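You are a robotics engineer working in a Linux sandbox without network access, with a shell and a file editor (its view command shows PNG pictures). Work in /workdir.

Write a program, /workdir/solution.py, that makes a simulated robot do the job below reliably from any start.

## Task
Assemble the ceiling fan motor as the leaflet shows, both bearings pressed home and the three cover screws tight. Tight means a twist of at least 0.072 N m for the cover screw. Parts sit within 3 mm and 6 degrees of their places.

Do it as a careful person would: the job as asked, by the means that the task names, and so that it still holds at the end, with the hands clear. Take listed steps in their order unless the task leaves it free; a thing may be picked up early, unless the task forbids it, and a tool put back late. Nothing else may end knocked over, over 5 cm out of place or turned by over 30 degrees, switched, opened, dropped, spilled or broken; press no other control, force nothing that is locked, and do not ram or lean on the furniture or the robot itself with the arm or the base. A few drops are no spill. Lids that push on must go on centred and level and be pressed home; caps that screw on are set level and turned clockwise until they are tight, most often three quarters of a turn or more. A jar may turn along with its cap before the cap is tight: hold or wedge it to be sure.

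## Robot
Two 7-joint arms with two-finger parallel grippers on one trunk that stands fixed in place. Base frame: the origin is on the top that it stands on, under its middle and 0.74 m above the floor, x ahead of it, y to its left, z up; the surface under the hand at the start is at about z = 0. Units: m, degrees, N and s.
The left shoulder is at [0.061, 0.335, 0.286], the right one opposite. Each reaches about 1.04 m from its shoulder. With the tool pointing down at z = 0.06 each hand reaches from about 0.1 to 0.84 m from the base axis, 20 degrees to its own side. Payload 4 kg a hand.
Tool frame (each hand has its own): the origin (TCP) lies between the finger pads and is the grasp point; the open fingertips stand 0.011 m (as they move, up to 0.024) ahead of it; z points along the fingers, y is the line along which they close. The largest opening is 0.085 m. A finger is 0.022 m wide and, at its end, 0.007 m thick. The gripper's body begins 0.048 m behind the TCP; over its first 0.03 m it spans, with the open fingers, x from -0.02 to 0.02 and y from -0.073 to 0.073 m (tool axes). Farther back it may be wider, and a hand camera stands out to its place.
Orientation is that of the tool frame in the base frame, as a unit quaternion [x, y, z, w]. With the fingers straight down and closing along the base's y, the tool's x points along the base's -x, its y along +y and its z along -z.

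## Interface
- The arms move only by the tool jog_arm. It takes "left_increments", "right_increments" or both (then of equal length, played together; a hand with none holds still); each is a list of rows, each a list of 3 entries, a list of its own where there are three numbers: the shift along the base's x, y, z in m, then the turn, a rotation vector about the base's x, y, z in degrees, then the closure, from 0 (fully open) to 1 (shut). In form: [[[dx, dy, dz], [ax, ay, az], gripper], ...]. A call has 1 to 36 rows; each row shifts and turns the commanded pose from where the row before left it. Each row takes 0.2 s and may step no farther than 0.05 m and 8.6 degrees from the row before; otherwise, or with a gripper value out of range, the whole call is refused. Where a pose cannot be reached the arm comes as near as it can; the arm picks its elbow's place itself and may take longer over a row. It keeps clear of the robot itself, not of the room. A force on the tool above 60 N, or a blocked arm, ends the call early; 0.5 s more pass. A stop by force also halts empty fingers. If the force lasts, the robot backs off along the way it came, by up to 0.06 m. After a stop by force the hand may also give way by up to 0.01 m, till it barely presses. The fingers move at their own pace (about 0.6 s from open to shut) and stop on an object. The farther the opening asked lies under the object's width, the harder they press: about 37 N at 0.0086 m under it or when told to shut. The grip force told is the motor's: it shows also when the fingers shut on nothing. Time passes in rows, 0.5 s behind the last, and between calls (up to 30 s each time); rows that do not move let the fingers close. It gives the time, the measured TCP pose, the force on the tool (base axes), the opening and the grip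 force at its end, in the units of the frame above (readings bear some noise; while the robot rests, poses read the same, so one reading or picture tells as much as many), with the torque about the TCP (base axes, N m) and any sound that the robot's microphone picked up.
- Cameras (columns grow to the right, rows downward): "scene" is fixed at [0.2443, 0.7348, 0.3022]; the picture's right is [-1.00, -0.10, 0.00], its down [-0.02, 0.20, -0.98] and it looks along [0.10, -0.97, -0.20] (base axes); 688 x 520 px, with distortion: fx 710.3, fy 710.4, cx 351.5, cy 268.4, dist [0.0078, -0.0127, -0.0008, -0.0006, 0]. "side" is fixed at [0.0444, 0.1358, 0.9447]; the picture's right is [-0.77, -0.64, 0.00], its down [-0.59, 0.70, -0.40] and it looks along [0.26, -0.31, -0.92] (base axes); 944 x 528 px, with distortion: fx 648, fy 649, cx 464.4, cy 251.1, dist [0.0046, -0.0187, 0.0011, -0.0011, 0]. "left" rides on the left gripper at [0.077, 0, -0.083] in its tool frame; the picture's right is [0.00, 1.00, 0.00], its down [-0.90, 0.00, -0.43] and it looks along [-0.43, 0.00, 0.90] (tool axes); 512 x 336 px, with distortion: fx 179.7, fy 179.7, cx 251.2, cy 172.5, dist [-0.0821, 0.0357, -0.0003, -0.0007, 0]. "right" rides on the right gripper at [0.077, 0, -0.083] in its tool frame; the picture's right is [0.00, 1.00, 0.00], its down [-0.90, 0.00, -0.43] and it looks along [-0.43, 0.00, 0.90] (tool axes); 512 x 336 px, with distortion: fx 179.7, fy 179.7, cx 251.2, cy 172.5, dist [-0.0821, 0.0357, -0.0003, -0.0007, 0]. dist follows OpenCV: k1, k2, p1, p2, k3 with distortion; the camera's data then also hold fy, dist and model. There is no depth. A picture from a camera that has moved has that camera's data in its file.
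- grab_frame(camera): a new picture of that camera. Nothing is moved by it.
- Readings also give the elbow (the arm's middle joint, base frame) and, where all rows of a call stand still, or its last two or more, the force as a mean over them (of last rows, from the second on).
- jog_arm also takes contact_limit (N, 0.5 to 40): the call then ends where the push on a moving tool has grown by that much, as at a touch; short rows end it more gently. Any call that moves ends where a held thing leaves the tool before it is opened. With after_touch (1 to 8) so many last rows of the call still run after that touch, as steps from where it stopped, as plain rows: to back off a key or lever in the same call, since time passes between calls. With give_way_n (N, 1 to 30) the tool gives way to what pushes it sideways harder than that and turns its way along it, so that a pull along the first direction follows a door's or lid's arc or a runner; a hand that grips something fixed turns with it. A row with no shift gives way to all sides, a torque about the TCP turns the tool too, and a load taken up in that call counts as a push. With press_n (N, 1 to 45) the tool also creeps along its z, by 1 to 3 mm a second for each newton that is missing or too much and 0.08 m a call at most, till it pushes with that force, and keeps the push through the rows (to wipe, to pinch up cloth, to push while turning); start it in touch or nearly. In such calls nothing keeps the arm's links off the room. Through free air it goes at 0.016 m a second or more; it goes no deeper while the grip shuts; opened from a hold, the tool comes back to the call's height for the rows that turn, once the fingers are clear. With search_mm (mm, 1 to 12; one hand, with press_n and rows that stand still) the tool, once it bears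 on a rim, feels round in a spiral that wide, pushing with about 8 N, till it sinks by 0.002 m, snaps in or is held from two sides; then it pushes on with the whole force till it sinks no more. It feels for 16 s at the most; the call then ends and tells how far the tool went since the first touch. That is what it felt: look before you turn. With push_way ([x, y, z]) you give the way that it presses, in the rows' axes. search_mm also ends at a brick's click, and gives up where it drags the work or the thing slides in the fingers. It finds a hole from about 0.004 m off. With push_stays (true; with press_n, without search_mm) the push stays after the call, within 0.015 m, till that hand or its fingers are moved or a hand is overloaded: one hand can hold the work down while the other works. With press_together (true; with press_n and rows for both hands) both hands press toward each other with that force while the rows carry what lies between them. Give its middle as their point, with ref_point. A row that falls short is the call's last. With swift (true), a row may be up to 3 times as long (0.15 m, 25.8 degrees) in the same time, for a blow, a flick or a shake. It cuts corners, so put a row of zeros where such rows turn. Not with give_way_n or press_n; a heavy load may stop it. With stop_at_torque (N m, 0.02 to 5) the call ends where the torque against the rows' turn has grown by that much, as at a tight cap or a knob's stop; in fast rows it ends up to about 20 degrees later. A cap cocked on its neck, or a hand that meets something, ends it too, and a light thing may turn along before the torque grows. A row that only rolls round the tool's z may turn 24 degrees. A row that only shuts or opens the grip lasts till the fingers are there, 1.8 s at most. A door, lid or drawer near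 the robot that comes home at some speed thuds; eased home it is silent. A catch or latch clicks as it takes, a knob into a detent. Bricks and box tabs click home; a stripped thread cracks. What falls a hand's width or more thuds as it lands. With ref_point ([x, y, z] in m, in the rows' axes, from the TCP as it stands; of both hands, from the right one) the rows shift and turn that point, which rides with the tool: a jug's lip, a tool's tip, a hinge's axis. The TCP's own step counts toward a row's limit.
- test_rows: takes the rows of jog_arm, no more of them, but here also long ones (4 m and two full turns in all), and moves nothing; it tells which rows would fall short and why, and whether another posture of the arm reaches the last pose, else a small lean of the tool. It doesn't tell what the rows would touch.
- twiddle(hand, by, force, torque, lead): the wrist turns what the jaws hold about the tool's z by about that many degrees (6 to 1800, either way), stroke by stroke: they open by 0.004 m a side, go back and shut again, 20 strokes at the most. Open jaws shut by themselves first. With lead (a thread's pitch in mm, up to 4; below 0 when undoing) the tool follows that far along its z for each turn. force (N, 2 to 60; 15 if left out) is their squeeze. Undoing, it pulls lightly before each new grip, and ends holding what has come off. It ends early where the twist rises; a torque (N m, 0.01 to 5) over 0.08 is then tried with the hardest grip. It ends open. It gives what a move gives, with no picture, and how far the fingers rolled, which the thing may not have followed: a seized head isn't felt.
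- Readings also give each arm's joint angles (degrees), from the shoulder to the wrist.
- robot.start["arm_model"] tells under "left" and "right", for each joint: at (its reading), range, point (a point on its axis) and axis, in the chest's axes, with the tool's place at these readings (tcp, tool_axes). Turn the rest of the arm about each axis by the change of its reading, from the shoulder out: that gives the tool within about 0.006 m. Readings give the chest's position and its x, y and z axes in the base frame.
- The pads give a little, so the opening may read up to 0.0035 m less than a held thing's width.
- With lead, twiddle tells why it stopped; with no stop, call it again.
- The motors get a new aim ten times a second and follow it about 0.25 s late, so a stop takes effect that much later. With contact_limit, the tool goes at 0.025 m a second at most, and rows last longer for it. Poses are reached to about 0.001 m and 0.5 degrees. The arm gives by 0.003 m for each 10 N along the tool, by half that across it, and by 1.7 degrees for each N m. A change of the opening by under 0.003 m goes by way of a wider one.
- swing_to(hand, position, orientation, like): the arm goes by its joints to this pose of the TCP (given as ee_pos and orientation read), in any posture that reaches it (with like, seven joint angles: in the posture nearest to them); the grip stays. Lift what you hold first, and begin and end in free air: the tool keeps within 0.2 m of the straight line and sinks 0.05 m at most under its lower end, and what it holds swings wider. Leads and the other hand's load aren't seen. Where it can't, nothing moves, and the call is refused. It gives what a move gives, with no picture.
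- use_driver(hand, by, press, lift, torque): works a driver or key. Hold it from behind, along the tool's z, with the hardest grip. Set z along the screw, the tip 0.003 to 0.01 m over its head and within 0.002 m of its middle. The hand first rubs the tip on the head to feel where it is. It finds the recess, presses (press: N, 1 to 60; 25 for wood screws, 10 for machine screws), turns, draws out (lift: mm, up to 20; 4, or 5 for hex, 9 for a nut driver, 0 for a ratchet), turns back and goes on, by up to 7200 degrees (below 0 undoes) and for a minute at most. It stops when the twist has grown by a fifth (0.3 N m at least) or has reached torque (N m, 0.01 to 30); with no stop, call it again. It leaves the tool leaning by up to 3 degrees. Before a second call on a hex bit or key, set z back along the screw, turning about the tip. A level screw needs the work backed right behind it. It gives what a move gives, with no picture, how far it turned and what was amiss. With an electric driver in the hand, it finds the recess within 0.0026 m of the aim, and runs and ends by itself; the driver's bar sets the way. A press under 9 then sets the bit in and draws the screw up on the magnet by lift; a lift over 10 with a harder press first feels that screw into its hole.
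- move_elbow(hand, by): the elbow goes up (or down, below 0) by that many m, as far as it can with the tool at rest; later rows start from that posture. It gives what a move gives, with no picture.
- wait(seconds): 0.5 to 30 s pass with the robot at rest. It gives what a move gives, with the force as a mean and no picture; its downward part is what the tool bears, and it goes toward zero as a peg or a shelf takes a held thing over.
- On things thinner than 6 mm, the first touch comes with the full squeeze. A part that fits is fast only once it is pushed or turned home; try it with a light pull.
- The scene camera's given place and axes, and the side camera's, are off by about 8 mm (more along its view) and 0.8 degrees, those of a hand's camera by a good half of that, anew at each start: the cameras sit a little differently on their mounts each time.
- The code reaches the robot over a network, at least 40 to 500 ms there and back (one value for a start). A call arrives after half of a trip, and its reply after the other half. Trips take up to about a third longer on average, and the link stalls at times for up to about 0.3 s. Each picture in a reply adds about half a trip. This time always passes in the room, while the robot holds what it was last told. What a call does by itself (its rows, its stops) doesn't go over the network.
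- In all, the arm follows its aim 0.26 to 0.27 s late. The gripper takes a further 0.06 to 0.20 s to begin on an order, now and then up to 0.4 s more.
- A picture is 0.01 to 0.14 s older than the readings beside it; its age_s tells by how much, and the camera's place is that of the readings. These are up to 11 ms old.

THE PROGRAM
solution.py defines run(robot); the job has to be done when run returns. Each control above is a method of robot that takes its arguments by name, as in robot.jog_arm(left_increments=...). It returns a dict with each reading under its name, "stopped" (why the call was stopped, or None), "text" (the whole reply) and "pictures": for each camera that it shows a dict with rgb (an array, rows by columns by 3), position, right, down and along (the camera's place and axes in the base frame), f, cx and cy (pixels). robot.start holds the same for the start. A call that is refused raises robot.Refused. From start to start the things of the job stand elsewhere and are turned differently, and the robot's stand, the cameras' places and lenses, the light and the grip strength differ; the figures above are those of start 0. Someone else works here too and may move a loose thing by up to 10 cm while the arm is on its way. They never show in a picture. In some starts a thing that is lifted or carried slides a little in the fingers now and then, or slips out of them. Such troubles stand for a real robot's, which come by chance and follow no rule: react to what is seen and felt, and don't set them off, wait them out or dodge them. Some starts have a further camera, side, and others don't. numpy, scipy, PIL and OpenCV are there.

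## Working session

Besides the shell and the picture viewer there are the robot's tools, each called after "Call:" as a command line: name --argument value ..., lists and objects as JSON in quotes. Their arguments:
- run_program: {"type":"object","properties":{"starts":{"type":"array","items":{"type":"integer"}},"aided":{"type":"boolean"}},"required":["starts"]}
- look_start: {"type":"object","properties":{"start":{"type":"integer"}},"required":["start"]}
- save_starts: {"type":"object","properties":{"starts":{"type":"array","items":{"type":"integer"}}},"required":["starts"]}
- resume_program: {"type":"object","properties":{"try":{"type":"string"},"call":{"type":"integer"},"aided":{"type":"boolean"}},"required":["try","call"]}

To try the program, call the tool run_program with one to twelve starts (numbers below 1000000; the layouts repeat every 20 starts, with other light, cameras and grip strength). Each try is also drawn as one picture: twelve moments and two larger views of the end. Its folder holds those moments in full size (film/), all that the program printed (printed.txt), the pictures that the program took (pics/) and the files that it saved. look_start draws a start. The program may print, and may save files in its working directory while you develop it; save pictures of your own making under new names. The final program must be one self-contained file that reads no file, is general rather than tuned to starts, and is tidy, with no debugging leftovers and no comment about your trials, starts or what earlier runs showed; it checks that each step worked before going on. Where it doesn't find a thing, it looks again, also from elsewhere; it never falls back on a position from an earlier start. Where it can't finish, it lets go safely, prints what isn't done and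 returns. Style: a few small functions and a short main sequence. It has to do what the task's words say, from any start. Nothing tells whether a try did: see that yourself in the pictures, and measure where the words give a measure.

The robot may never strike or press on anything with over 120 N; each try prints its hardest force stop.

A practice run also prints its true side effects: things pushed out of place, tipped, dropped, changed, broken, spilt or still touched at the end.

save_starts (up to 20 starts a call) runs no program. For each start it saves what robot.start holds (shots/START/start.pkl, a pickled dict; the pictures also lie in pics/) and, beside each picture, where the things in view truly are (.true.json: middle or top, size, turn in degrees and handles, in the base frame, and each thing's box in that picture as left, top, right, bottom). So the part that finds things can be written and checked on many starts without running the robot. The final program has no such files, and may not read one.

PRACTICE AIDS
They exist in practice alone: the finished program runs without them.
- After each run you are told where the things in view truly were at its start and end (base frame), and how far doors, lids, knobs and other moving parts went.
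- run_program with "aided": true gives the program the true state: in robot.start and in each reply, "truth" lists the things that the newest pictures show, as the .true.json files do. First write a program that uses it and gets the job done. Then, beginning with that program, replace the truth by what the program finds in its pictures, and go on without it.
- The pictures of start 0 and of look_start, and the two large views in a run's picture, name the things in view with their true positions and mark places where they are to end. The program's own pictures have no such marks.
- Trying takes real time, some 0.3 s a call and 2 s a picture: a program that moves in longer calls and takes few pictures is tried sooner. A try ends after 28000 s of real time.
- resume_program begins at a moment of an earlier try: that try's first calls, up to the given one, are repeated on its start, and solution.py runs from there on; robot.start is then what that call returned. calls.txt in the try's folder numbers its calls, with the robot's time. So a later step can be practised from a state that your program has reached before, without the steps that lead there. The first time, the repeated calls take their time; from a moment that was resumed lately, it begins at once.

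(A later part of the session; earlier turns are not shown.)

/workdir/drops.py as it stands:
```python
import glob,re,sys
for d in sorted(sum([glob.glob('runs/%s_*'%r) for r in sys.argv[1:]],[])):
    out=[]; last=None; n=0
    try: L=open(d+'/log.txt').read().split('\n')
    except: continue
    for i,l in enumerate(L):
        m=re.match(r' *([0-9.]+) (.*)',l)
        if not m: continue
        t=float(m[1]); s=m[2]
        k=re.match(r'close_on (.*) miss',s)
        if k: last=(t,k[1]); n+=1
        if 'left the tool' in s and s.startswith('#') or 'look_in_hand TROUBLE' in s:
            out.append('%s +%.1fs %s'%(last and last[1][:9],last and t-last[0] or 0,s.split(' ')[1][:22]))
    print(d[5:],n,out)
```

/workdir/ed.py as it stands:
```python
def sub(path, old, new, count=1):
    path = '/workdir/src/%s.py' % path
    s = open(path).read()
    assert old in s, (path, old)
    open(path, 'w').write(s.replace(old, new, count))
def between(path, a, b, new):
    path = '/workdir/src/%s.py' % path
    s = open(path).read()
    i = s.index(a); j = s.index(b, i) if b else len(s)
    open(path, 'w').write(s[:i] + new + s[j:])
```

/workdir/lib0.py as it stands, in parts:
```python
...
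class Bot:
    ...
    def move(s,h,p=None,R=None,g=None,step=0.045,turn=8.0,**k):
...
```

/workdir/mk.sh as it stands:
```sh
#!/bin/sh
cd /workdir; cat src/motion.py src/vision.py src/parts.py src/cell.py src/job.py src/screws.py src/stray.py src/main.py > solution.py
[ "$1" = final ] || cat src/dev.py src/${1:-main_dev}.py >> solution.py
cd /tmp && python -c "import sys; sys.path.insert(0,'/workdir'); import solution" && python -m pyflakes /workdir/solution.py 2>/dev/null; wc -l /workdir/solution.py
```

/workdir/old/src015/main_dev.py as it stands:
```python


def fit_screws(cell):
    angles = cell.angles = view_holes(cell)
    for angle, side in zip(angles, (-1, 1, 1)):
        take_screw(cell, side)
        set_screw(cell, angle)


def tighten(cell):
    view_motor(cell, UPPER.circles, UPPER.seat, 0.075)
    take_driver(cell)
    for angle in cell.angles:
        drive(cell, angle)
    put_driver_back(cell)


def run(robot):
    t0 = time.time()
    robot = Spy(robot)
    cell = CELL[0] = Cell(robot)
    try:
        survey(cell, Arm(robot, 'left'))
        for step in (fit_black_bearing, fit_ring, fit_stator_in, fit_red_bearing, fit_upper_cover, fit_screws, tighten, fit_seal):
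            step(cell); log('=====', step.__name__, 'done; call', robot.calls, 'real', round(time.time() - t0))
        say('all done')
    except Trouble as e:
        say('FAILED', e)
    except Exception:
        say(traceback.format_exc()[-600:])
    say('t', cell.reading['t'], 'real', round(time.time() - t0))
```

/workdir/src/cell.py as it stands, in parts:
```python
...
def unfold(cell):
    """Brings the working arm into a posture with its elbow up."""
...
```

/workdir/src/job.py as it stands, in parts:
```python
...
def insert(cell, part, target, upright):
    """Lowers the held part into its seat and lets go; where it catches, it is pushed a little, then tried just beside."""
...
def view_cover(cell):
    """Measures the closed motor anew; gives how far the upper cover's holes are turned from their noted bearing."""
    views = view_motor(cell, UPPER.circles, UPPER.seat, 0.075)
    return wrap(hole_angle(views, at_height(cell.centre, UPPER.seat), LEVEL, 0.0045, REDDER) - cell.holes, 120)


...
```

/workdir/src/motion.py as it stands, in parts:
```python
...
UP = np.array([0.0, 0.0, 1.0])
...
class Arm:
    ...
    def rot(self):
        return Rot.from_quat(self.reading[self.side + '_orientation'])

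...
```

```bash
cd /workdir && cat src/screws.py src/stray.py
```

```text
FLANGE_TOP = 0.0429
DEEPEST_RECESS, TIGHT_RECESS, LOOSE_RECESS = 0.0435, 0.0458, 0.0496
PROBES = np.vstack([np.zeros((2, 3)), circle_points(0.0018, 0, 6)[[0, 2, 4, 1, 3, 5]]])
STROKE_START, TIGHT_TWIST = 135, 0.12


def hole_at(cell, number, z):
    """One of the three screw holes; the first faces away from the screw block."""
    return at_height(cell.centre, z) + HOLE_CIRCLE * toward(cell.holes + 120 * number)


def find_screw(cell, view, slot):
    """The foot of the screw that stands in that slot of the block."""
    paleness, head = spot_near(view, 'warmth', cell.in_kit(BLOCK_AWAY, slot, BLOCK_TOP - SLOT_DEPTH + HEAD), 0.002)
    if paleness < 0.04:
        raise Trouble('the screw is not to be seen in the block')
    return fit_circles([view], SCREW.circles, head - UP * HEAD, LEVEL, slack(0.001), (2, 1.5, 1.5))[0]


def find_block(cell):
    """Measures the block by its three screws; the screwdriver's hole lies in line with them."""
    cell.travel(cell.in_kit(BLOCK_AWAY - 0.03, SLOTS[1], 0.21), facing(cell.kit + cell.variation / 2))
    view = cell.look()
    first, middle, last = (find_screw(cell, view, slot) for slot in SLOTS)
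    if abs(distance(first, last) - SLOTS[0] + SLOTS[2]) > 0.002 or distance(first + last, 2 * middle) > 0.003:
        raise Trouble('the screws in the block do not show clearly')
    middle = (first + middle + last) / 3
    cell.kit = bearing_of(middle - cell.centre) - bearing_of([BLOCK_AWAY, SLOTS[1]])
    cell.holder = middle + (HOLDER_ASIDE - SLOTS[1]) * toward(cell.kit + 90)


def pinch_screw(cell, foot, hand, along):
    """Takes a standing screw by its head, which comes to lie that far along the fingertips, and draws it out."""
    goal, back = foot + UP * HEAD - hand.apply([along, 0, 0.0216]), -hand.apply(UP)
    cell.opening = SCREW.opening
    cell.move(goal + 0.025 * back, hand)
    close_on(cell, SCREW, goal, hand, back)
    cell.hold(SCREW, foot, LEVEL)
    cell.held = cell.held[0] * [1, 0, 1], cell.held[1]
    if cell.rise(0.014) or cell.move(cell.pos + 0.1 * back, step=0.02) or not cell.holds(SCREW):
        raise Trouble('the screw did not come up')


def check_screw(cell, number):
    """Looks for the head over its hole: from straight above and, against glare, from one side."""
    over_hole = hole_at(cell, number, LOOSE_RECESS)
    if all(head_near(cell.look_at(over_hole, 0.1, aside=aside), over_hole, 0.0045) is None for aside in (UNDER_CAMERA, (0.035, 0))):
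        raise Trouble('the screw does not stand in its hole')


def set_screw(cell, number):
    """The hand leans off the driver and then off the dome; at the first hole, which may lie close to the shoulder, it leans in."""
    if cell.before:
        recover_screw(cell, number)
    views = kit_views(cell, number)
    foot = cell.guesses[SCREW] = find_screw(cell, views[-1], SLOTS[number])
    lean, along, swivel = (-15, 0.001, 0) if number else (-4, 0.006, 180)
    hand, cell.before = facing(cell.kit + 90, lean), views
    cell.move(foot - hand.apply([along, 0, 0.165]), hand)
    pinch_screw(cell, foot, hand, along)
    upright = carry(cell, SCREW, hole_at(cell, number, SCREW.seat), [cell.holes + 120 * number + swivel - cell.kit - 90])
    insert(cell, SCREW, hole_at(cell, number, 0), upright)
    cell.rise(0.03)
    check_screw(cell, number)
    cell.before = None


def note_tip(cell, tip):
    """Notes the held driver's tip in the tool frame; its axis runs from there through the TCP."""
    cell.held = tip, tipped_to(tip) * FLIP


def take_driver(cell):
    """Grips the driver upright over its hole and draws it out."""
    foot, hand = at_height(cell.holder, DRIVER.seat), facing(cell.kit)
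    goal = foot + UP * (DRIVER.pinch + fingertip(DRIVER.width))
    cell.opening = DRIVER.opening
    cell.travel(goal + UP * 0.07, hand)
    close_on(cell, DRIVER, goal, hand)
    cell.hold(DRIVER, foot, LEVEL)
    note_tip(cell, cell.held[0])
    if cell.rise(0.075):
        raise Trouble('the screwdriver did not come up')


def touch(cell, level):
    """Sinks the driver onto a surface of that height; notes and gives how much farther ahead its tip is than thought."""
    if not cell.sink(cell.foot[2] - level + 0.025, 3, 0.002) or not cell.holds(DRIVER):
        raise Trouble('the screwdriver touches nothing')
    farther = cell.foot[2] - level - 0.0003
    note_tip(cell, cell.held[0] + UP * farther)
    return farther


def feel_tip(cell):
    """Measures where the held driver's tip is: how far ahead by a touch on the block, the rest from a picture."""
    carry(cell, DRIVER, cell.holder + 0.018 * toward(cell.kit + 90) + 0.003 * toward(cell.kit), [cell.kit], 'block')
    touch(cell, BLOCK_TOP)
    cell.rise(0.012)
    note_tip(cell, fit_tip(cell.look(), cell.held[0][2]))


def put_driver_back(cell):
    feel_tip(cell)
    cell.move(cell.pos + at_height(cell.holder - cell.foot, 0), step=0.006)
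    insert(cell, DRIVER, cell.holder, turn('z', cell.kit))
    cell.fingers(DRIVER.opening)
    cell.rise(0.07)
    cell.remember(DRIVER, cell.holder)


def roll(cell, degrees, count, **options):
    """Turns the driver clockwise in count rows, giving way to the side force on its tip."""
    about_x, about_y, _ = cell.reading[cell.side + '_ft_torque']
    shift = 0.004 * np.array([-about_y, about_x, 0])
    return cell.play([[(shift / count).tolist(), [0, 0, -degrees / count], 1]] * count, **options)


def stroke(cell, recess):
    """Winds the wrist back, sets the bit in and turns it by three quarters, unless it misses or the twist rises.

    Gives where the tip and the hand were on the way, and whether the twist rose.
    """
    azimuth = cell.azimuth(recess)
    headings = azimuth + np.linspace(wrap(heading_of(cell.rot) - azimuth), STROKE_START, 4)[1:]
    cell.play(cell.rows([pose[1:] for pose in upright_poses(cell.held, recess + UP * 0.007 - cell.bias, headings)], 0.006, 8.4))
    cell.aim(recess + UP * 0.005)
    cell.sink(0.012, 3)
    track, rose = [(cell.foot, cell.rot)], None
    for leeway in (0.0035, 0.0015, 0.0015):
        if rose or not DEEPEST_RECESS < cell.foot[2] < recess[2] + leeway:
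            break
        rose = roll(cell, 90, 11, press_n=4, stop_at_torque=0.09)
        track.append((cell.foot, cell.rot))
    return track, rose


def snug(cell):
    """Turns on in small steps; tells whether the twist came up to tight and stayed there."""
    twists = [0.0]
    for _ in range(8):
        roll(cell, 4, 2, press_n=10)
        twists.append(cell.reading[cell.side + '_ft_torque'][2])
        if min(twists[-2:]) > TIGHT_TWIST:
            return True
    return False


def recentre(cell, track):
    """Over a whole stroke the supposed tip circles round the recess by as much as it is off; gives the recess."""
    middle = np.mean([foot for foot, _ in track], 0)
    if len(track) == 4:
        note_tip(cell, cell.held[0] + np.mean([rot.inv().apply(at_height(middle - foot, 0)) for foot, rot in track], 0))
    return middle


def slid_by(cell, number, recess):
    """How far the driver has slid ahead in the fingers, by a touch on the cover beside the screw."""
    cell.rise(0.006)
    cell.move(cell.pos + 0.012 * toward(cell.holes + 120 * number + 90) + at_height(recess - cell.foot, 0), step=0.006)
    farther = touch(cell, FLANGE_TOP)
    cell.rise(0.017)
    return farther


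def find_recess(cell, number):
    """Looks past the held driver at a screw's head, for the motor gives a little in its nest; a dim head is left to the bit to find."""
    guess = hole_at(cell, number, LOOSE_RECESS)
    carry(cell, DRIVER, guess)
    cell.move(cell.pos - cell.rot.apply([0.025, 0, 0]))
    head = head_near(cell.look(), guess, 0.006)
    if head is None:
        return guess
    cell.holes += wrap(bearing_of(head - cell.centre) - cell.holes, 120)
    return head


def tighten(cell, number):
    """Drives a screw stroke by stroke; where a stroke takes it no deeper, the bit is set in just beside."""
    if not cell.holds(DRIVER):
        cell.holes += view_cover(cell)
        take_driver(cell)
    feel_tip(cell)
    recess, misses = find_recess(cell, number), 0
    for _ in range(50):
        if not cell.holds(DRIVER) or cell.held[0][2] > 0.15 or np.hypot(*cell.held[0][:2]) > 0.007:
            raise Trouble('the screwdriver has slid in the fingers')
        track, rose = stroke(cell, recess + PROBES[misses])
        depth = cell.foot[2]
        if rose and FLANGE_TOP - 0.0005 < depth < TIGHT_RECESS and snug(cell):
            return cell.rise(0.035)
        cell.rise(0.007 + max(recess[2] - depth, 0))
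        slid = 0
        if depth < DEEPEST_RECESS or misses % 4 == 0 and not (len(track) == 4 and -0.0017 < depth - recess[2] < -0.0002):
            slid = slid_by(cell, number, recess)
            recess[2] += max(-slid, 0)
        if depth - slid < DEEPEST_RECESS:
            raise Trouble('the bit has slipped off the screw')
        if len(track) > 1 and depth - slid < recess[2] - 0.0002:
            recess, misses = at_height(recentre(cell, track), depth - slid), 0
        elif abs(slid) < 0.001:
            misses += 1
        if misses == len(PROBES):
            break
    raise Trouble('the bit does not turn the screw')


def return_driver(cell):
    if cell.holds(DRIVER):
        put_driver_back(cell)
    views = [cell.look_at(at_height(cell.holder, 0.12), 0.1, swivel, -10) for swivel in (-45, 45)]
    if band_scores(views, DRIVER.bands[1:2], grid(at_height(cell.holder, DRIVER.seat), 0.02, 0.002)).max() < 0.45:
        raise Trouble('the screwdriver does not stand in its hole')


WIDE_OPENING, LOW_LEAN, LEAFLET_FOOT = 0.03, 60, 0.179
LOW_PINCH = np.array([-0.0079, 0, 0.0212])
LYING = turn('y', -78)


def kit_views(cell, number):
    """Three views that together show the motor, the table round it and, last, the block with that screw's slot."""
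    cell.opening, views = SCREW.opening, []
    for along, across, swivel in ((0.06, -0.02, -90), (-0.03, 0.13, 90), (BLOCK_AWAY + 0.005, SLOTS[number] - 0.025, 90)):
        cell.travel(cell.in_kit(along, across, 0.21), facing(cell.kit + swivel))
        views.append(cell.look())
    return views


def outline_kit(cell, number):
    """Notes the motor, the block and the other screws closely enough to put a finger beside them."""
    cell.motor_is((0.093, 0.022), (0.085, 0.042), (0.066, 0.047), (0.06, 0.052), (0.052, 0.058), (0.022, 0.078), (0.01, SHAFT_TOP))
    cell.obstacles['block'] = [[*cell.in_kit(BLOCK_AWAY + along, across)[:2], 0.01, BLOCK_TOP]
                               for along in (-0.008, 0.008) for across in np.linspace(-0.057, 0.057, 20)]
    others = [hole_at(cell, n, 0) if n < number else cell.in_kit(BLOCK_AWAY, SLOTS[n]) for n in {0, 1, 2} - {number}]
    cell.obstacles['screws'] = [[*other[:2], SCREW.radius, 0.05] for other in others]


def find_stray(cell, number):
    """The ground under the screw: where the kit looks changed since it was taken, or else at its slot."""
    points, slot = grid(cell.in_kit(0, 0.05), 0.27, 0.001), at_height(cell.guesses[SCREW], BLOCK_TOP)
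    for x, y, radius, top in cell.obstacles['motor'] + cell.obstacles['block']:
        points[..., 2] = np.maximum(points[..., 2], top * (np.hypot(points[..., 0] - x, points[..., 1] - y) < radius))
    ignored = [(at_height(screw, 0.047), 0.007) for screw in (slot, *cell.obstacles['screws'])] + [(slot + UP * 0.013, 0.011)]
    ignored += [(at_height(cell.holder, z), 0.009) for z in (0.045, 0.055, 0.065)] + [(at_height(cell.holder, z), 0.02) for z in (0.09, 0.12, 0.15)]
    raised, change = points + UP * 0.004, 0.0
    for before, after in zip(cell.before, kit_views(cell, number)):
        change = change + changes(before, after, raised) * np.all([after.passes(raised, *ball) for ball in ignored], 0)
    along, across = ((points - cell.centre) @ toward(cell.kit + angle) for angle in (0, 90))
    in_reach = (np.hypot(along, across - 0.05) < 0.27) & (along < np.where(abs(across) > 0.095, LEAFLET_FOOT, BLOCK_AWAY + 0.018))
    strength, ground = peaks(change * in_reach, points, 0, 1)[0]
    return ground if strength > 0.35 else slot


def sweep_gap(cell):
    """Pushes what may lie behind the block, out of the fingers' reach, to the cleared side with the tip of the screwdriver."""
    take_driver(cell)
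    feel_tip(cell)
    for behind, height in ((0.024, 0.005), (0.028, 0.002), (0.032, 0.002)):
        start = cell.in_kit(BLOCK_AWAY + behind, -0.12, 0.045)
        carry(cell, DRIVER, start, [cell.kit], 'leaflet')
        cell.aim(start)
        if cell.sink(cell.foot[2] - height, 3, 0.004):
            cell.rise(0.0015)
        cell.move(cell.pos + 0.24 * toward(cell.kit + 90), step=0.004, contact_limit=5)
        cell.rise(0.07)
    put_driver_back(cell)


def grab(cell, options, slide=0.0):
    """Sets the fingertips on the ground, slides them on by slide along the kit, closes on a stray screw and lifts it."""
    goal, hand = cell.choose(options, WIDE_OPENING, 0.05)
    if clearance(goal + UP * 0.008, hand, hand_balls(WIDE_OPENING), cell.posts()) < -0.004:
        raise Trouble('there is no room for the hand at the stray screw')
    cell.opening = WIDE_OPENING
    cell.travel(goal + UP * 0.05, hand)
    cell.aim(goal + UP * 0.008)
    cell.sink(0.02, 3)
    cell.rise(0.001)
    if slide:
        cell.move(cell.pos + slide * toward(cell.kit), step=0.002, contact_limit=5)
    cell.fingers(0)
    if not 0.003 < cell.width < 0.018 or cell.move(cell.pos + UP * 0.045, step=0.004, contact_limit=5):
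        raise Trouble('the fingers did not get the stray screw')


def lay_down(cell, spot, hand):
    goal = spot - hand.apply([0, 0, fingertip(0)])
    cell.travel(goal + UP * 0.04, hand)
    cell.sink(0.045, 3, 0.003)
    cell.rise(0.001)
    cell.release(WIDE_OPENING)
    cell.rise(0.04)


def low_grasp(head, heading):
    """The pose (pos, rot) that takes a lying screw by its head, the hand leaning low behind it."""
    hand = facing(heading, LOW_LEAN)
    return at_height(head, 0.0044) - hand.apply(LOW_PINCH), hand


def free_spot(cell):
    """A spot on the cleared side of the motor, far enough from the shoulder for the hand to lean low."""
    spots = [cell.in_kit(along, across) for along in (0.03, 0.1, 0.17) for across in (0.2, 0.25, 0.3)]
    pos, hand = cell.choose([(100 * abs(distance(spot, cell.shoulder) - 0.58), *low_grasp(spot, cell.azimuth(spot))) for spot in spots])
    return at_height(pos + hand.apply(LOW_PINCH), 0)


def square_up(cell, spot):
    """The camera over spot, the hand in the arm's own plane: from here the wrist bends into a low lean without turning over."""
    hand = facing(cell.azimuth(spot))
    cell.travel(spot - hand.apply([*UNDER_CAMERA, 0.05]), hand)


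def grab_anyhow(cell, ground):
    """Takes a screw that may stand or lie any way; at the leaflet's foot the fingers come down short of it."""
    slide = (ground - cell.centre) @ toward(cell.kit) - LEAFLET_FOOT + 0.022
    if slide > 0 and not ground[2]:
        short = ground - slide * toward(cell.kit) + UP * fingertip(0)
        grab(cell, [(0, short, facing(cell.kit + flip)) for flip in (0, 180)], slide - 0.004)
    else:
        grab(cell, [(0.3 * cost + 500 * np.linalg.norm(offset), pos, hand) for offset in 3 * PECKS
                    for cost, pos, hand in grasps(SCREW, ground + offset + UP * 0.003, turn('z', cell.kit))])


def take_stray(cell, number):
    """Takes the screw where it is seen, or else at its slot; failing both, clears the gap in which it would not show."""
    for ground in (find_stray(cell, number), at_height(cell.guesses[SCREW], BLOCK_TOP)):
        with suppress(Trouble):
            return grab_anyhow(cell, ground)
        cell.release(WIDE_OPENING)
        cell.rise(0.05)
    sweep_gap(cell)
    grab_anyhow(cell, find_stray(cell, number))


def lay_out(cell):
    """Lays the screw in the hand on a free spot, pointing away from the shoulder; gives its head and its heading."""
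    spot, heading = free_spot(cell), None
    way = cell.azimuth(spot)
    for _ in range(6):
        if heading is None:
            square_up(cell, spot)
            lay_down(cell, spot, facing(way, LOW_LEAN))
        else:
            lay_down(cell, spot, facing(way + np.clip(wrap(heading_of(cell.rot) - heading), -120, 120)))
        square_up(cell, spot)
        head, heading = fit_lying(cell.look(), spot)
        if heading is None:
            grab_anyhow(cell, head)
        elif abs(wrap(heading - way)) > 15:
            grab(cell, [(flip / 20, head + UP * fingertip(0), facing(heading + flip)) for flip in (0, 180)])
        else:
            return head, heading
    raise Trouble('the stray screw does not lie well')


def recover_screw(cell, number):
    """Brings a screw that was lost back into its slot in the block."""
    outline_kit(cell, number)
    take_stray(cell, number)
    head, heading = lay_out(cell)
    grab(cell, [(0, *low_grasp(head, heading))])
    lying = turn('z', heading) * LYING
    cell.hold(SCREW, cell.foot + cell.rot.apply(LOW_PINCH) - lying.apply(UP) * HEAD, lying)
    square_up(cell, head)
    insert(cell, SCREW, cell.guesses[SCREW], carry(cell, SCREW, cell.guesses[SCREW], over='block'))
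    cell.move(cell.pos - 0.1 * cell.rot.apply(UP), step=0.02)
    cell.holes += view_cover(cell)
```

```bash
cd /workdir && cat src/dev.py src/main_dev.py; cat lg.sh rs.sh; ./rs.sh 038 122 103
```

```text
import pickle, time, sys, functools, traceback
TRUTH = {}; LOG = open('log.txt', 'w', buffering=1); COUNT = [0]; CELL = [None]
np.set_printoptions(precision=4, suppress=True, linewidth=200)
def log(*a):
    print('%6.1f' % (CELL[0].reading['t'] if CELL[0] else 0), *a, file=LOG)
def say(*a):
    print(*a); log('>>>', *a)
def callers(n=3):
    out = []; f = sys._getframe(2)
    while f and len(out) < n:
        if not f.f_code.co_name.startswith(('<', '_', 'spy')): out.append(f.f_code.co_name)
        f = f.f_back
    return out
def note(r):
    ts = r.get('truth') or []
    if any(t['name'] == 'cover screw' for t in ts):
        for k in [k for k in TRUTH if k.startswith('cover screw')]: del TRUTH[k]
    for i, t in enumerate(ts): TRUTH[t['name'] + (str(i) if t['name'] == 'cover screw' else '')] = t
KEY = {'small black bearing': 'black bear', 'rotor ring': 'rotor', 'stator': 'wound', 'large red bearing': 'red bear', 'upper cover': 'upper', 'dust seal': 'seal', 'lower cover': 'lower', 'screw': 'cover screw', 'screwdriver': 'screwdr'}
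def true(name):
    return [t for k, t in TRUTH.items() if KEY.get(name, name) in k and 'leaflet' not in k]
def versus(part, pos, rot):
    ts = true(part.name)
    if not ts: return ''
    mid = pos + rot.apply(UP) * part.height / 2
    t = min(ts, key=lambda t: np.linalg.norm(mid - t['centre']))
    return 'err %s tilt %.1f/%s' % (np.round(1000 * (mid - t['centre']), 1), tilt_of(rot), t['tilt'])
class Spy:
    def __init__(self, robot): self._r = robot; self.calls = 0
    def __getattr__(self, name):
        f = getattr(self._r, name)
        if name in ('start', 'Refused'): return f
        def spy(**k):
            r = f(**k); self.calls += 1; c = CELL[0]
            if name != 'test_rows': note(r)
            if name in ('wait', 'grab_frame') and r.get('heard'): log('#%d' % self.calls, name, "[0, 0, 0] {'heard': '%s'}" % r['heard'])
            if name == 'grab_frame':
                COUNT[0] += 1; tag = 'p%03d_%s' % (COUNT[0], '_'.join(n for n in callers(5) if n not in ('look', 'look_at'))[:40])
                pickle.dump({'pic': r['pictures'][k['camera']], 'pos': c.pos, 'quat': c.rot.as_quat(), 'width': c.width, 'all': dict(TRUTH), 'mount': c.mount.copy(), 'held': c.held, 'centre': c.centre, 'kit': c.kit}, open(tag + '.pkl', 'wb'))
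                log('#%d' % self.calls, tag)
            elif name not in ('test_rows', 'wait') and (r.get('stopped') or r.get('heard') or set(k) & {'press_n', 'by'}):
                log('#%d' % self.calls, '/'.join(callers(4)[1:]), ' '.join('%s=%s' % (a[:6], b) for a, b in k.items() if 'incr' not in a and a not in ('push_way', 'hand')), r['right_ee_pos'], 'F', r['right_contact_force'], 'T', r['right_ft_torque'], 'w', r['right_grip_width'], (r.get('stopped') or '').split(';')[0].replace('the force on the tool changed by as much as was asked', 'touch').replace(' (right hand)', '').replace('stopped in ', '')[:170],
                    {a: b for a, b in r.items() if not a.startswith(('left', 'right', 'chest', 'stopped')) and a not in ('t', 'text', 'pictures', 'truth')})
            return r
        return spy
def traced(owner, name, show):
    f = owner[name] if isinstance(owner, dict) else getattr(owner, name)
    def spy(*a, **k):
        try: r = f(*a, **k)
        except Trouble as e:
            log(name, 'TROUBLE', e, 'w', CELL[0].width)
            raise
        log(name, show(r, *a, **k)); return r
    if isinstance(owner, dict): owner[name] = spy
    else: setattr(owner, name, spy)
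G = globals()
traced(G, 'fit_circles', lambda r, v, c, p, *a, **k: '%s shift %s tilt %.1f q %.2f' % (callers(1), np.round(1000 * (r[0] - p), 1), tilt_of(r[1]), r[2]))
traced(G, 'find', lambda r, c, part: '%s %s %s' % (part.name, r[0], versus(part, *r)))
traced(G, 'look_in_hand', lambda r, c, part: '%s held %s %s w %.4f %s' % (part.name, np.round(1000 * c.held[0], 1), np.round(c.held[1].apply(UP), 3), c.width, versus(part, c.foot, c.rot * c.held[1])))
traced(G, 'pick', lambda r, c, part, *a, **k: '%s hand roll %d tilt %d' % (part.name, wrap(heading_of(c.rot) - c.azimuth(c.pos)), tilt_of(c.rot)))
traced(G, 'insert', lambda r, c, part, t, u: part.name)
traced(G, 'press', lambda r, *a, **k: 'excess %.4f' % r)
traced(G, 'view_motor', lambda r, c, *a, **k: '%s %s yaws %s' % (c.centre, versus(LOWER, c.centre, LEVEL), [t['yaw'] for t in true('lower') + true('upper')]))
traced(G, 'view_shaft', lambda r, c: 'shaft off %s holes %.1f true %s' % (np.round(1000 * (r - at_height(c.centre, SHAFT_TOP)), 1), c.holes, [t['yaw'] for t in true('lower')]))
traced(G, 'hole_angle', lambda r, *a: '%.2f off %.2f' % (r, wrap(r - (CELL[0].holes or 0), 120)))
traced(G, 'calibrate', lambda r, c: '%s mount %s %s' % (versus(LOWER, c.centre, LEVEL), np.round(1000 * c.mount[:3], 1), np.round(np.degrees(c.mount[3:]), 2)))
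traced(Cell, 'aim', lambda r, c, p: 'miss %s' % np.round(1000 * (c.foot - p), 1))
_sink = Cell.sink
def sink(c, *a, **k):
    r = _sink(c, *a, **k)
    if c.held: log('   sunk: foot', c.foot, 'F', c.reading['right_contact_force'], 'T', c.reading['right_ft_torque'])
    return r
Cell.sink = sink
traced(G, 'find_screw', lambda r, c, v, s: '%s %s' % (r, versus(SCREW, r, LEVEL)))
traced(G, 'pinch_screw', lambda r, c, *a: 'held %s w %.4f' % (np.round(1000 * c.held[0], 1), c.width))
def nearest_screw(p):
    return [(t['centre'], t['tilt']) for t in sorted(true('screw'), key=lambda t: distance(t['centre'], p))[:1]]
traced(G, 'check_screw', lambda r, c, n: '%s %s' % (versus(SCREW, hole_at(c, n, SCREW.seat), LEVEL), nearest_screw(hole_at(c, n, 0))))
traced(G, 'head_near', lambda r, v, m, w: '%s %s' % (callers(1), None if r is None else np.round(1000 * (r - m)[:2], 1)))
traced(G, 'spot_near', lambda r, v, k, m, *a: '%s %.3f %s' % (callers(1), r[0], np.round(1000 * (r[1] - m)[:2], 1)))
def kit_xy(c, p):
    d = np.subtract(p, c.centre)
    return [int(1000 * d @ toward(c.kit)), int(1000 * d @ toward(c.kit + 90)), int(1000 * p[2])]
def screws(c): return [(kit_xy(c, t['centre']), t['tilt']) for t in true('screw')]
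def in_hand(c):
    if not c.robot.start.get('truth'): return ''
    note(c.robot.grab_frame(camera='right'))
    return [(np.round(1000 * c.rot.inv().apply(t['centre'] - c.pos - c.bias), 1), t['tilt']) for t in sorted(true('screw'), key=lambda t: np.linalg.norm(t['centre'] - c.pos))[:1]]
traced(G, 'find_stray', lambda r, c, n: '%s %s' % (kit_xy(c, r), screws(c)))
traced(G, 'grab', lambda r, c, *o: 'w %.4f roll %d tilt %d %s' % (c.width, wrap(heading_of(c.rot) - c.azimuth(c.pos)), tilt_of(c.rot), in_hand(c)))
traced(G, 'lay_down', lambda r, c, s, h: 'heading %d tilt %d' % (heading_of(h), tilt_of(h)))
traced(G, 'fit_lying', lambda r, v, s: 'off %s heading %s true %s' % (np.round(1000 * (r[0] - s)[:2], 1), r[1], [(np.round(1000 * (np.array(p) - r[0] - 0.0059 * (r[1] is not None) * toward(r[1] or 0)), 1), t) for p, t in nearest_screw(r[0])]))
traced(G, 'square_up', lambda r, c, s: '%s' % np.round(c.reading['right_joint angles']))
traced(G, 'recover_screw', lambda r, c, n: 'done')
traced(G, 'find_block', lambda r, c: '%s %.1f' % (c.holder, c.kit))
STEPS[6] = STEPS[6][0], find_block
traced(G, 'sweep_gap', lambda r, c: '%s' % screws(c))
traced(G, 'take_driver', lambda r, c: 'held %s w %.4f' % (np.round(1000 * c.held[0], 1), c.width))
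traced(G, 'feel_tip', lambda r, c: 'held %s w %.4f true mid %s' % (np.round(1000 * c.held[0], 1), c.width, [np.round(1000 * c.rot.inv().apply(t['centre'] - c.pos - c.bias), 1) for t in true('screwdriver')]))
def peek(c):
    if not c.robot.start.get('truth'): return ''
    note(c.robot._r.grab_frame(camera='right')); c.robot.calls += 1
    d = true('screwdriver'); sc = sorted(true('screw'), key=lambda t: distance(t['centre'], c.foot))[:1]
    return 'mid %s screw %s' % (d and np.round(1000 * c.rot.inv().apply(d[0]['centre'] - c.pos - c.bias), 1), [(np.round(1000 * (t['centre'] - at_height(c.foot, 0))).tolist(), t['yaw'], t['tilt']) for t in sc])
traced(G, 'stroke', lambda r, c, p: 'z %s off %s rose %d tip %s j7 %d %s' % (np.round([1000 * f[2] for f, _ in r[0]], 1), np.round(1000 * (np.mean([f for f, _ in r[0]], 0) - p)[:2], 1), bool(r[1]), np.round(1000 * c.held[0], 1), c.reading['right_joint angles'][6], peek(c)))
traced(G, 'snug', lambda r, c: '%s T %s %s' % (r, c.reading['right_ft_torque'], peek(c)))
traced(G, 'find_recess', lambda r, c, n: '%s holes %.1f %s' % (r, c.holes, [(np.round(1000 * (r - p)[:2], 1), t) for p, t in nearest_screw(r)]))
traced(G, 'touch', lambda r, c, l: '%.1f' % (1000 * r))
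traced(G, 'close_on', lambda r, c, part, goal, *a: '%s miss %s w %.4f grip %s' % (part.name, np.round(1000 * (c.foot - goal), 1), c.width, c.reading['right_grip_force']))
traced(G, 'set_down', lambda r, c, part: part.name)
_init = Cell.__init__
def init(c, robot):
    _init(c, robot); CELL[0] = c
Cell.__init__ = init
_work, T0 = work, time.time()
def work(cell, step):
    name = [s[0] for s in STEPS if s[1] is step][0]
    def logged(cell):
        try: step(cell)
        except Trouble as e:
            log('TROUBLE in', name, ':', e); print('[%s]' % name, end=' '); raise
    ok = _work(cell, logged)
    log('=====', name, ok, cell.sound, 'call', cell.robot.calls, 'real', round(time.time() - T0))
    state = {k: v for k, v in vars(cell).items() if k not in ('robot', 'reading', 'idle_arm', 'before', 'part')}
    for k in ('guesses', 'obstacles'): state[k] = {getattr(a, 'name', a): b for a, b in state[k].items()}
    pickle.dump(state, open('state%02d.pk' % [s[0] for s in STEPS].index(name), 'wb'))
    return ok

def restore(robot, path):
    cell = Cell.__new__(Cell); CELL[0] = cell
    cell.robot, cell.reading = robot, robot.start
    state = pickle.load(open(path, 'rb'))
    parts = {p.name: p for p in (LOWER, BLACK, RING, STATOR, RED, UPPER, SEAL, SCREW, DRIVER)}
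    for k in ('guesses', 'obstacles'): state[k] = {parts.get(a, a): b for a, b in state[k].items()}
    cell.looks = 8; cell.part = DRIVER; cell.before = None; vars(cell).update(state)
    return cell
def show(c, tag, pic=True):
    r = c.reading
    if pic: note(c.robot._r.grab_frame(camera='right'))
    d = true('screwdriver'); sc = sorted(true('screw'), key=lambda t: distance(t['centre'], c.foot))[:1]
    say('%5.1f %s foot' % (r['t'], tag), np.round(1000 * (c.foot - [*c.aimed[:2], 0]), 1), 'j7', r['right_joint angles'][6], 'F', r['right_contact_force'], 'T', r['right_ft_torque'],
        'mid', d and np.round(1000 * c.rot.inv().apply(d[0]['centre'] - c.pos - c.bias), 1), [(t['centre'][2], t['yaw'], t['tilt']) for t in sc], (r['stopped'] or '')[:60], r.get('heard') or '')


_run = run
def run(robot):
    try: _run(Spy(robot))
    except Exception: say(traceback.format_exc()[-600:])
    say('t', CELL[0].reading['t'], 'real', round(time.time() - T0))
#!/bin/bash
# lg.sh run start from to [n]
grep -v "^ *[0-9.]* aim\|TROUBLE in\|text: t\|fit_circles \['\(view_motor\|screws_near\|stator_pose\|measure\)" runs/$1_start$2/log.txt | sed -n "/$3/,/$4/p" | sed 's/_logged.*//; s/ {}$//; s/move\/sink\/sink contac=/sink /' | cut -c1-${6:-190} | head -${5:-60}
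#!/bin/bash
for s in ${@:2}; do echo "== $s"; sed -n '/DROP/,$p' runs/$1_start$s/log.txt | grep -E "^ *[0-9.]+ (DROP|sweep_gap|find_stray|grab |recover_screw done|>>>|#[0-9]+ (move/sweep|move/aim/grab|move/grab|.*passed its))" | sed 's/array//g; s/  */ /g; s/ T \[[^]]*\]//; s/TROUBLE the fingers did not get the stray screw/X/; s/(\[14[2-7], -\?1[3-6], 41\], 0),\? \?//g; s/(\[-7[2-5], -\?[0-3], 4[34]\], 0), //' | cut -c1-130 | head -${N:-30}; done
== 122
 211.7 DROP [173, 8, 54]
 229.5 find_stray [144, 45, 41] [([173, 8, 8], 0), ]
 249.1 grab X w 0.0001
 268.8 grab X w 0.0
 417.8 sweep_gap [([166, 114, 4], 78), ]
 432.8 find_stray [165, 114, 0] [([166, 114, 4], 78), ]
 454.4 grab w 0.0166 roll 173 tilt 0 [(([-2.8, -0.5, 21. ]), 92)]
 495.0 grab w 0.0087 roll 91 tilt 0 [(([ 7.2, -0.7, 20.1]), 78)]
 528.2 grab w 0.0088 roll 3 tilt 59 [(([-6.1, 0.7, 28.1]), 80)]
 561.2 recover_screw done
 615.2 >>> 0 ok 615.2
 651.9 DROP [116, 28, 54]
 669.5 find_stray [116, 25, 0] [([-75, 4, 44], 5), ([116, 29, 8], 0), ]
 693.1 grab w 0.0087 roll 4 tilt 8 [(([ 4. , -0.3, 18.9]), 2)]
 731.8 grab w 0.0091 roll 3 tilt 59 [(([-5.7, -0.1, 27. ]), 82)]
 795.3 recover_screw done
 812.1 >>> 1 Trouble the arm falls short
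 845.1 find_stray [143, 15, 41] [([-75, 4, 44], 5), ]
 867.2 grab w 0.0089 roll 50 tilt 0 [(([-1.1, -0.8, 23.5]), 0)]
 903.7 grab w 0.0088 roll 3 tilt 59 [(([-7. , -0.1, 24.8]), 83)]
 936.2 recover_screw done
 993.1 >>> 1 ok 993.1
1037.5 DROP [208, -5, 118]
1055.2 find_stray [99, -109, 0] [([-74, 4, 44], 5), ([34, -65, 44], 0), ([175, -6, 7], 115)]
1068.2 #687 move/aim/grab contac=5 [0.4606, -0.4889, 0.0423] F [-0.4, 0.0, 0.3] w 0.0299 row 2: touch {}
1073.5 grab X w 0.0001
1095.7 grab X w 0.0
1246.8 sweep_gap [([-74, 4, 44], 5), ([34, -65, 44], 0), ([170, 77, 4], 78)]
1262.3 find_stray [94, -122, 0] [([-74, 4, 44], 5), ([34, -65, 44], 0), ([170, 77, 4], 78)]
1274.5 #790 move/aim/grab contac=5 [0.4542, -0.5016, 0.0424] F [-0.6, -0.9, 0.6] w 0.0298 row 2: touch {}
== 103
 196.8 DROP [173, 56, 54]
 213.9 find_stray [144, 45, 41] [([174, 56, 8], 0), ]
 236.2 grab X w 0.0001
 256.0 grab X w 0.0001
 408.6 sweep_gap [([169, 120, 3], 78), ]
 423.1 find_stray [177, 120, 0] [([169, 120, 3], 78), ]
 451.8 grab w 0.0092 roll -161 tilt 0 [(([-2.8, 1. , 20.4]), 74)]
 456.6 >>> 0 Trouble stopped in row 20 (right hand): the held thing left the tool; the commanded pose is now the measured one
 478.6 find_stray [137, 188, 0] [([137, 189, 3], 78), ]
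 501.4 grab w 0.0170 roll 42 tilt 0 [(([ 1.8, 0.5, 19.5]), 88)]
 538.9 grab w 0.0090 roll -117 tilt 0 [(([ 5.5, -0.3, 19.9]), 83)]
 572.8 grab w 0.0091 roll 7 tilt 59 [(([-5.3, -0.3, 26.8]), 86)]
 626.1 recover_screw done
 677.5 >>> 0 ok 677.5
 711.4 DROP [116, 13, 54]
 728.4 find_stray [117, 12, 0] [([116, 15, 8], 0), ]
 751.9 grab w 0.0090 roll 31 tilt 8 [(([ 5.3, -1.5, 19.4]), 11)]
 755.3 >>> 1 Trouble stopped in row 12 (right hand): the held thing left the tool; the commanded pose is now the measured one
 778.0 find_stray [108, 271, 0] [([108, 275, 8], 0), ]
 800.8 grab w 0.0088 roll 33 tilt 0 [(([ 1.9, -0.5, 16.4]), 6)]
 835.0 grab w 0.0091 roll 28 tilt 0 [(([ 6.6, -0.5, 20.6]), 82)]
 866.6 grab w 0.0094 roll 3 tilt 60 [(([-5.1, 0.2, 26.6]), 78)]
 902.2 recover_screw done
 965.2 >>> 1 ok 965.2
1006.8 DROP [196, 0, 118]
1024.0 find_stray [142, -14, 41] [([37, -62, 43], 0), ([180, 4, 9], 137)]
1046.7 grab X w 0.0001
1064.7 grab X w 0.0002
1155.8 sweep_gap TROUBLE stopped in row 8 (right hand): the held thing left the tool; the commanded pose is now the measured one w
1155.8 >>> 2 Trouble stopped in row 8 (right hand): the held thing left the tool; the commanded pose is now the measured one
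```

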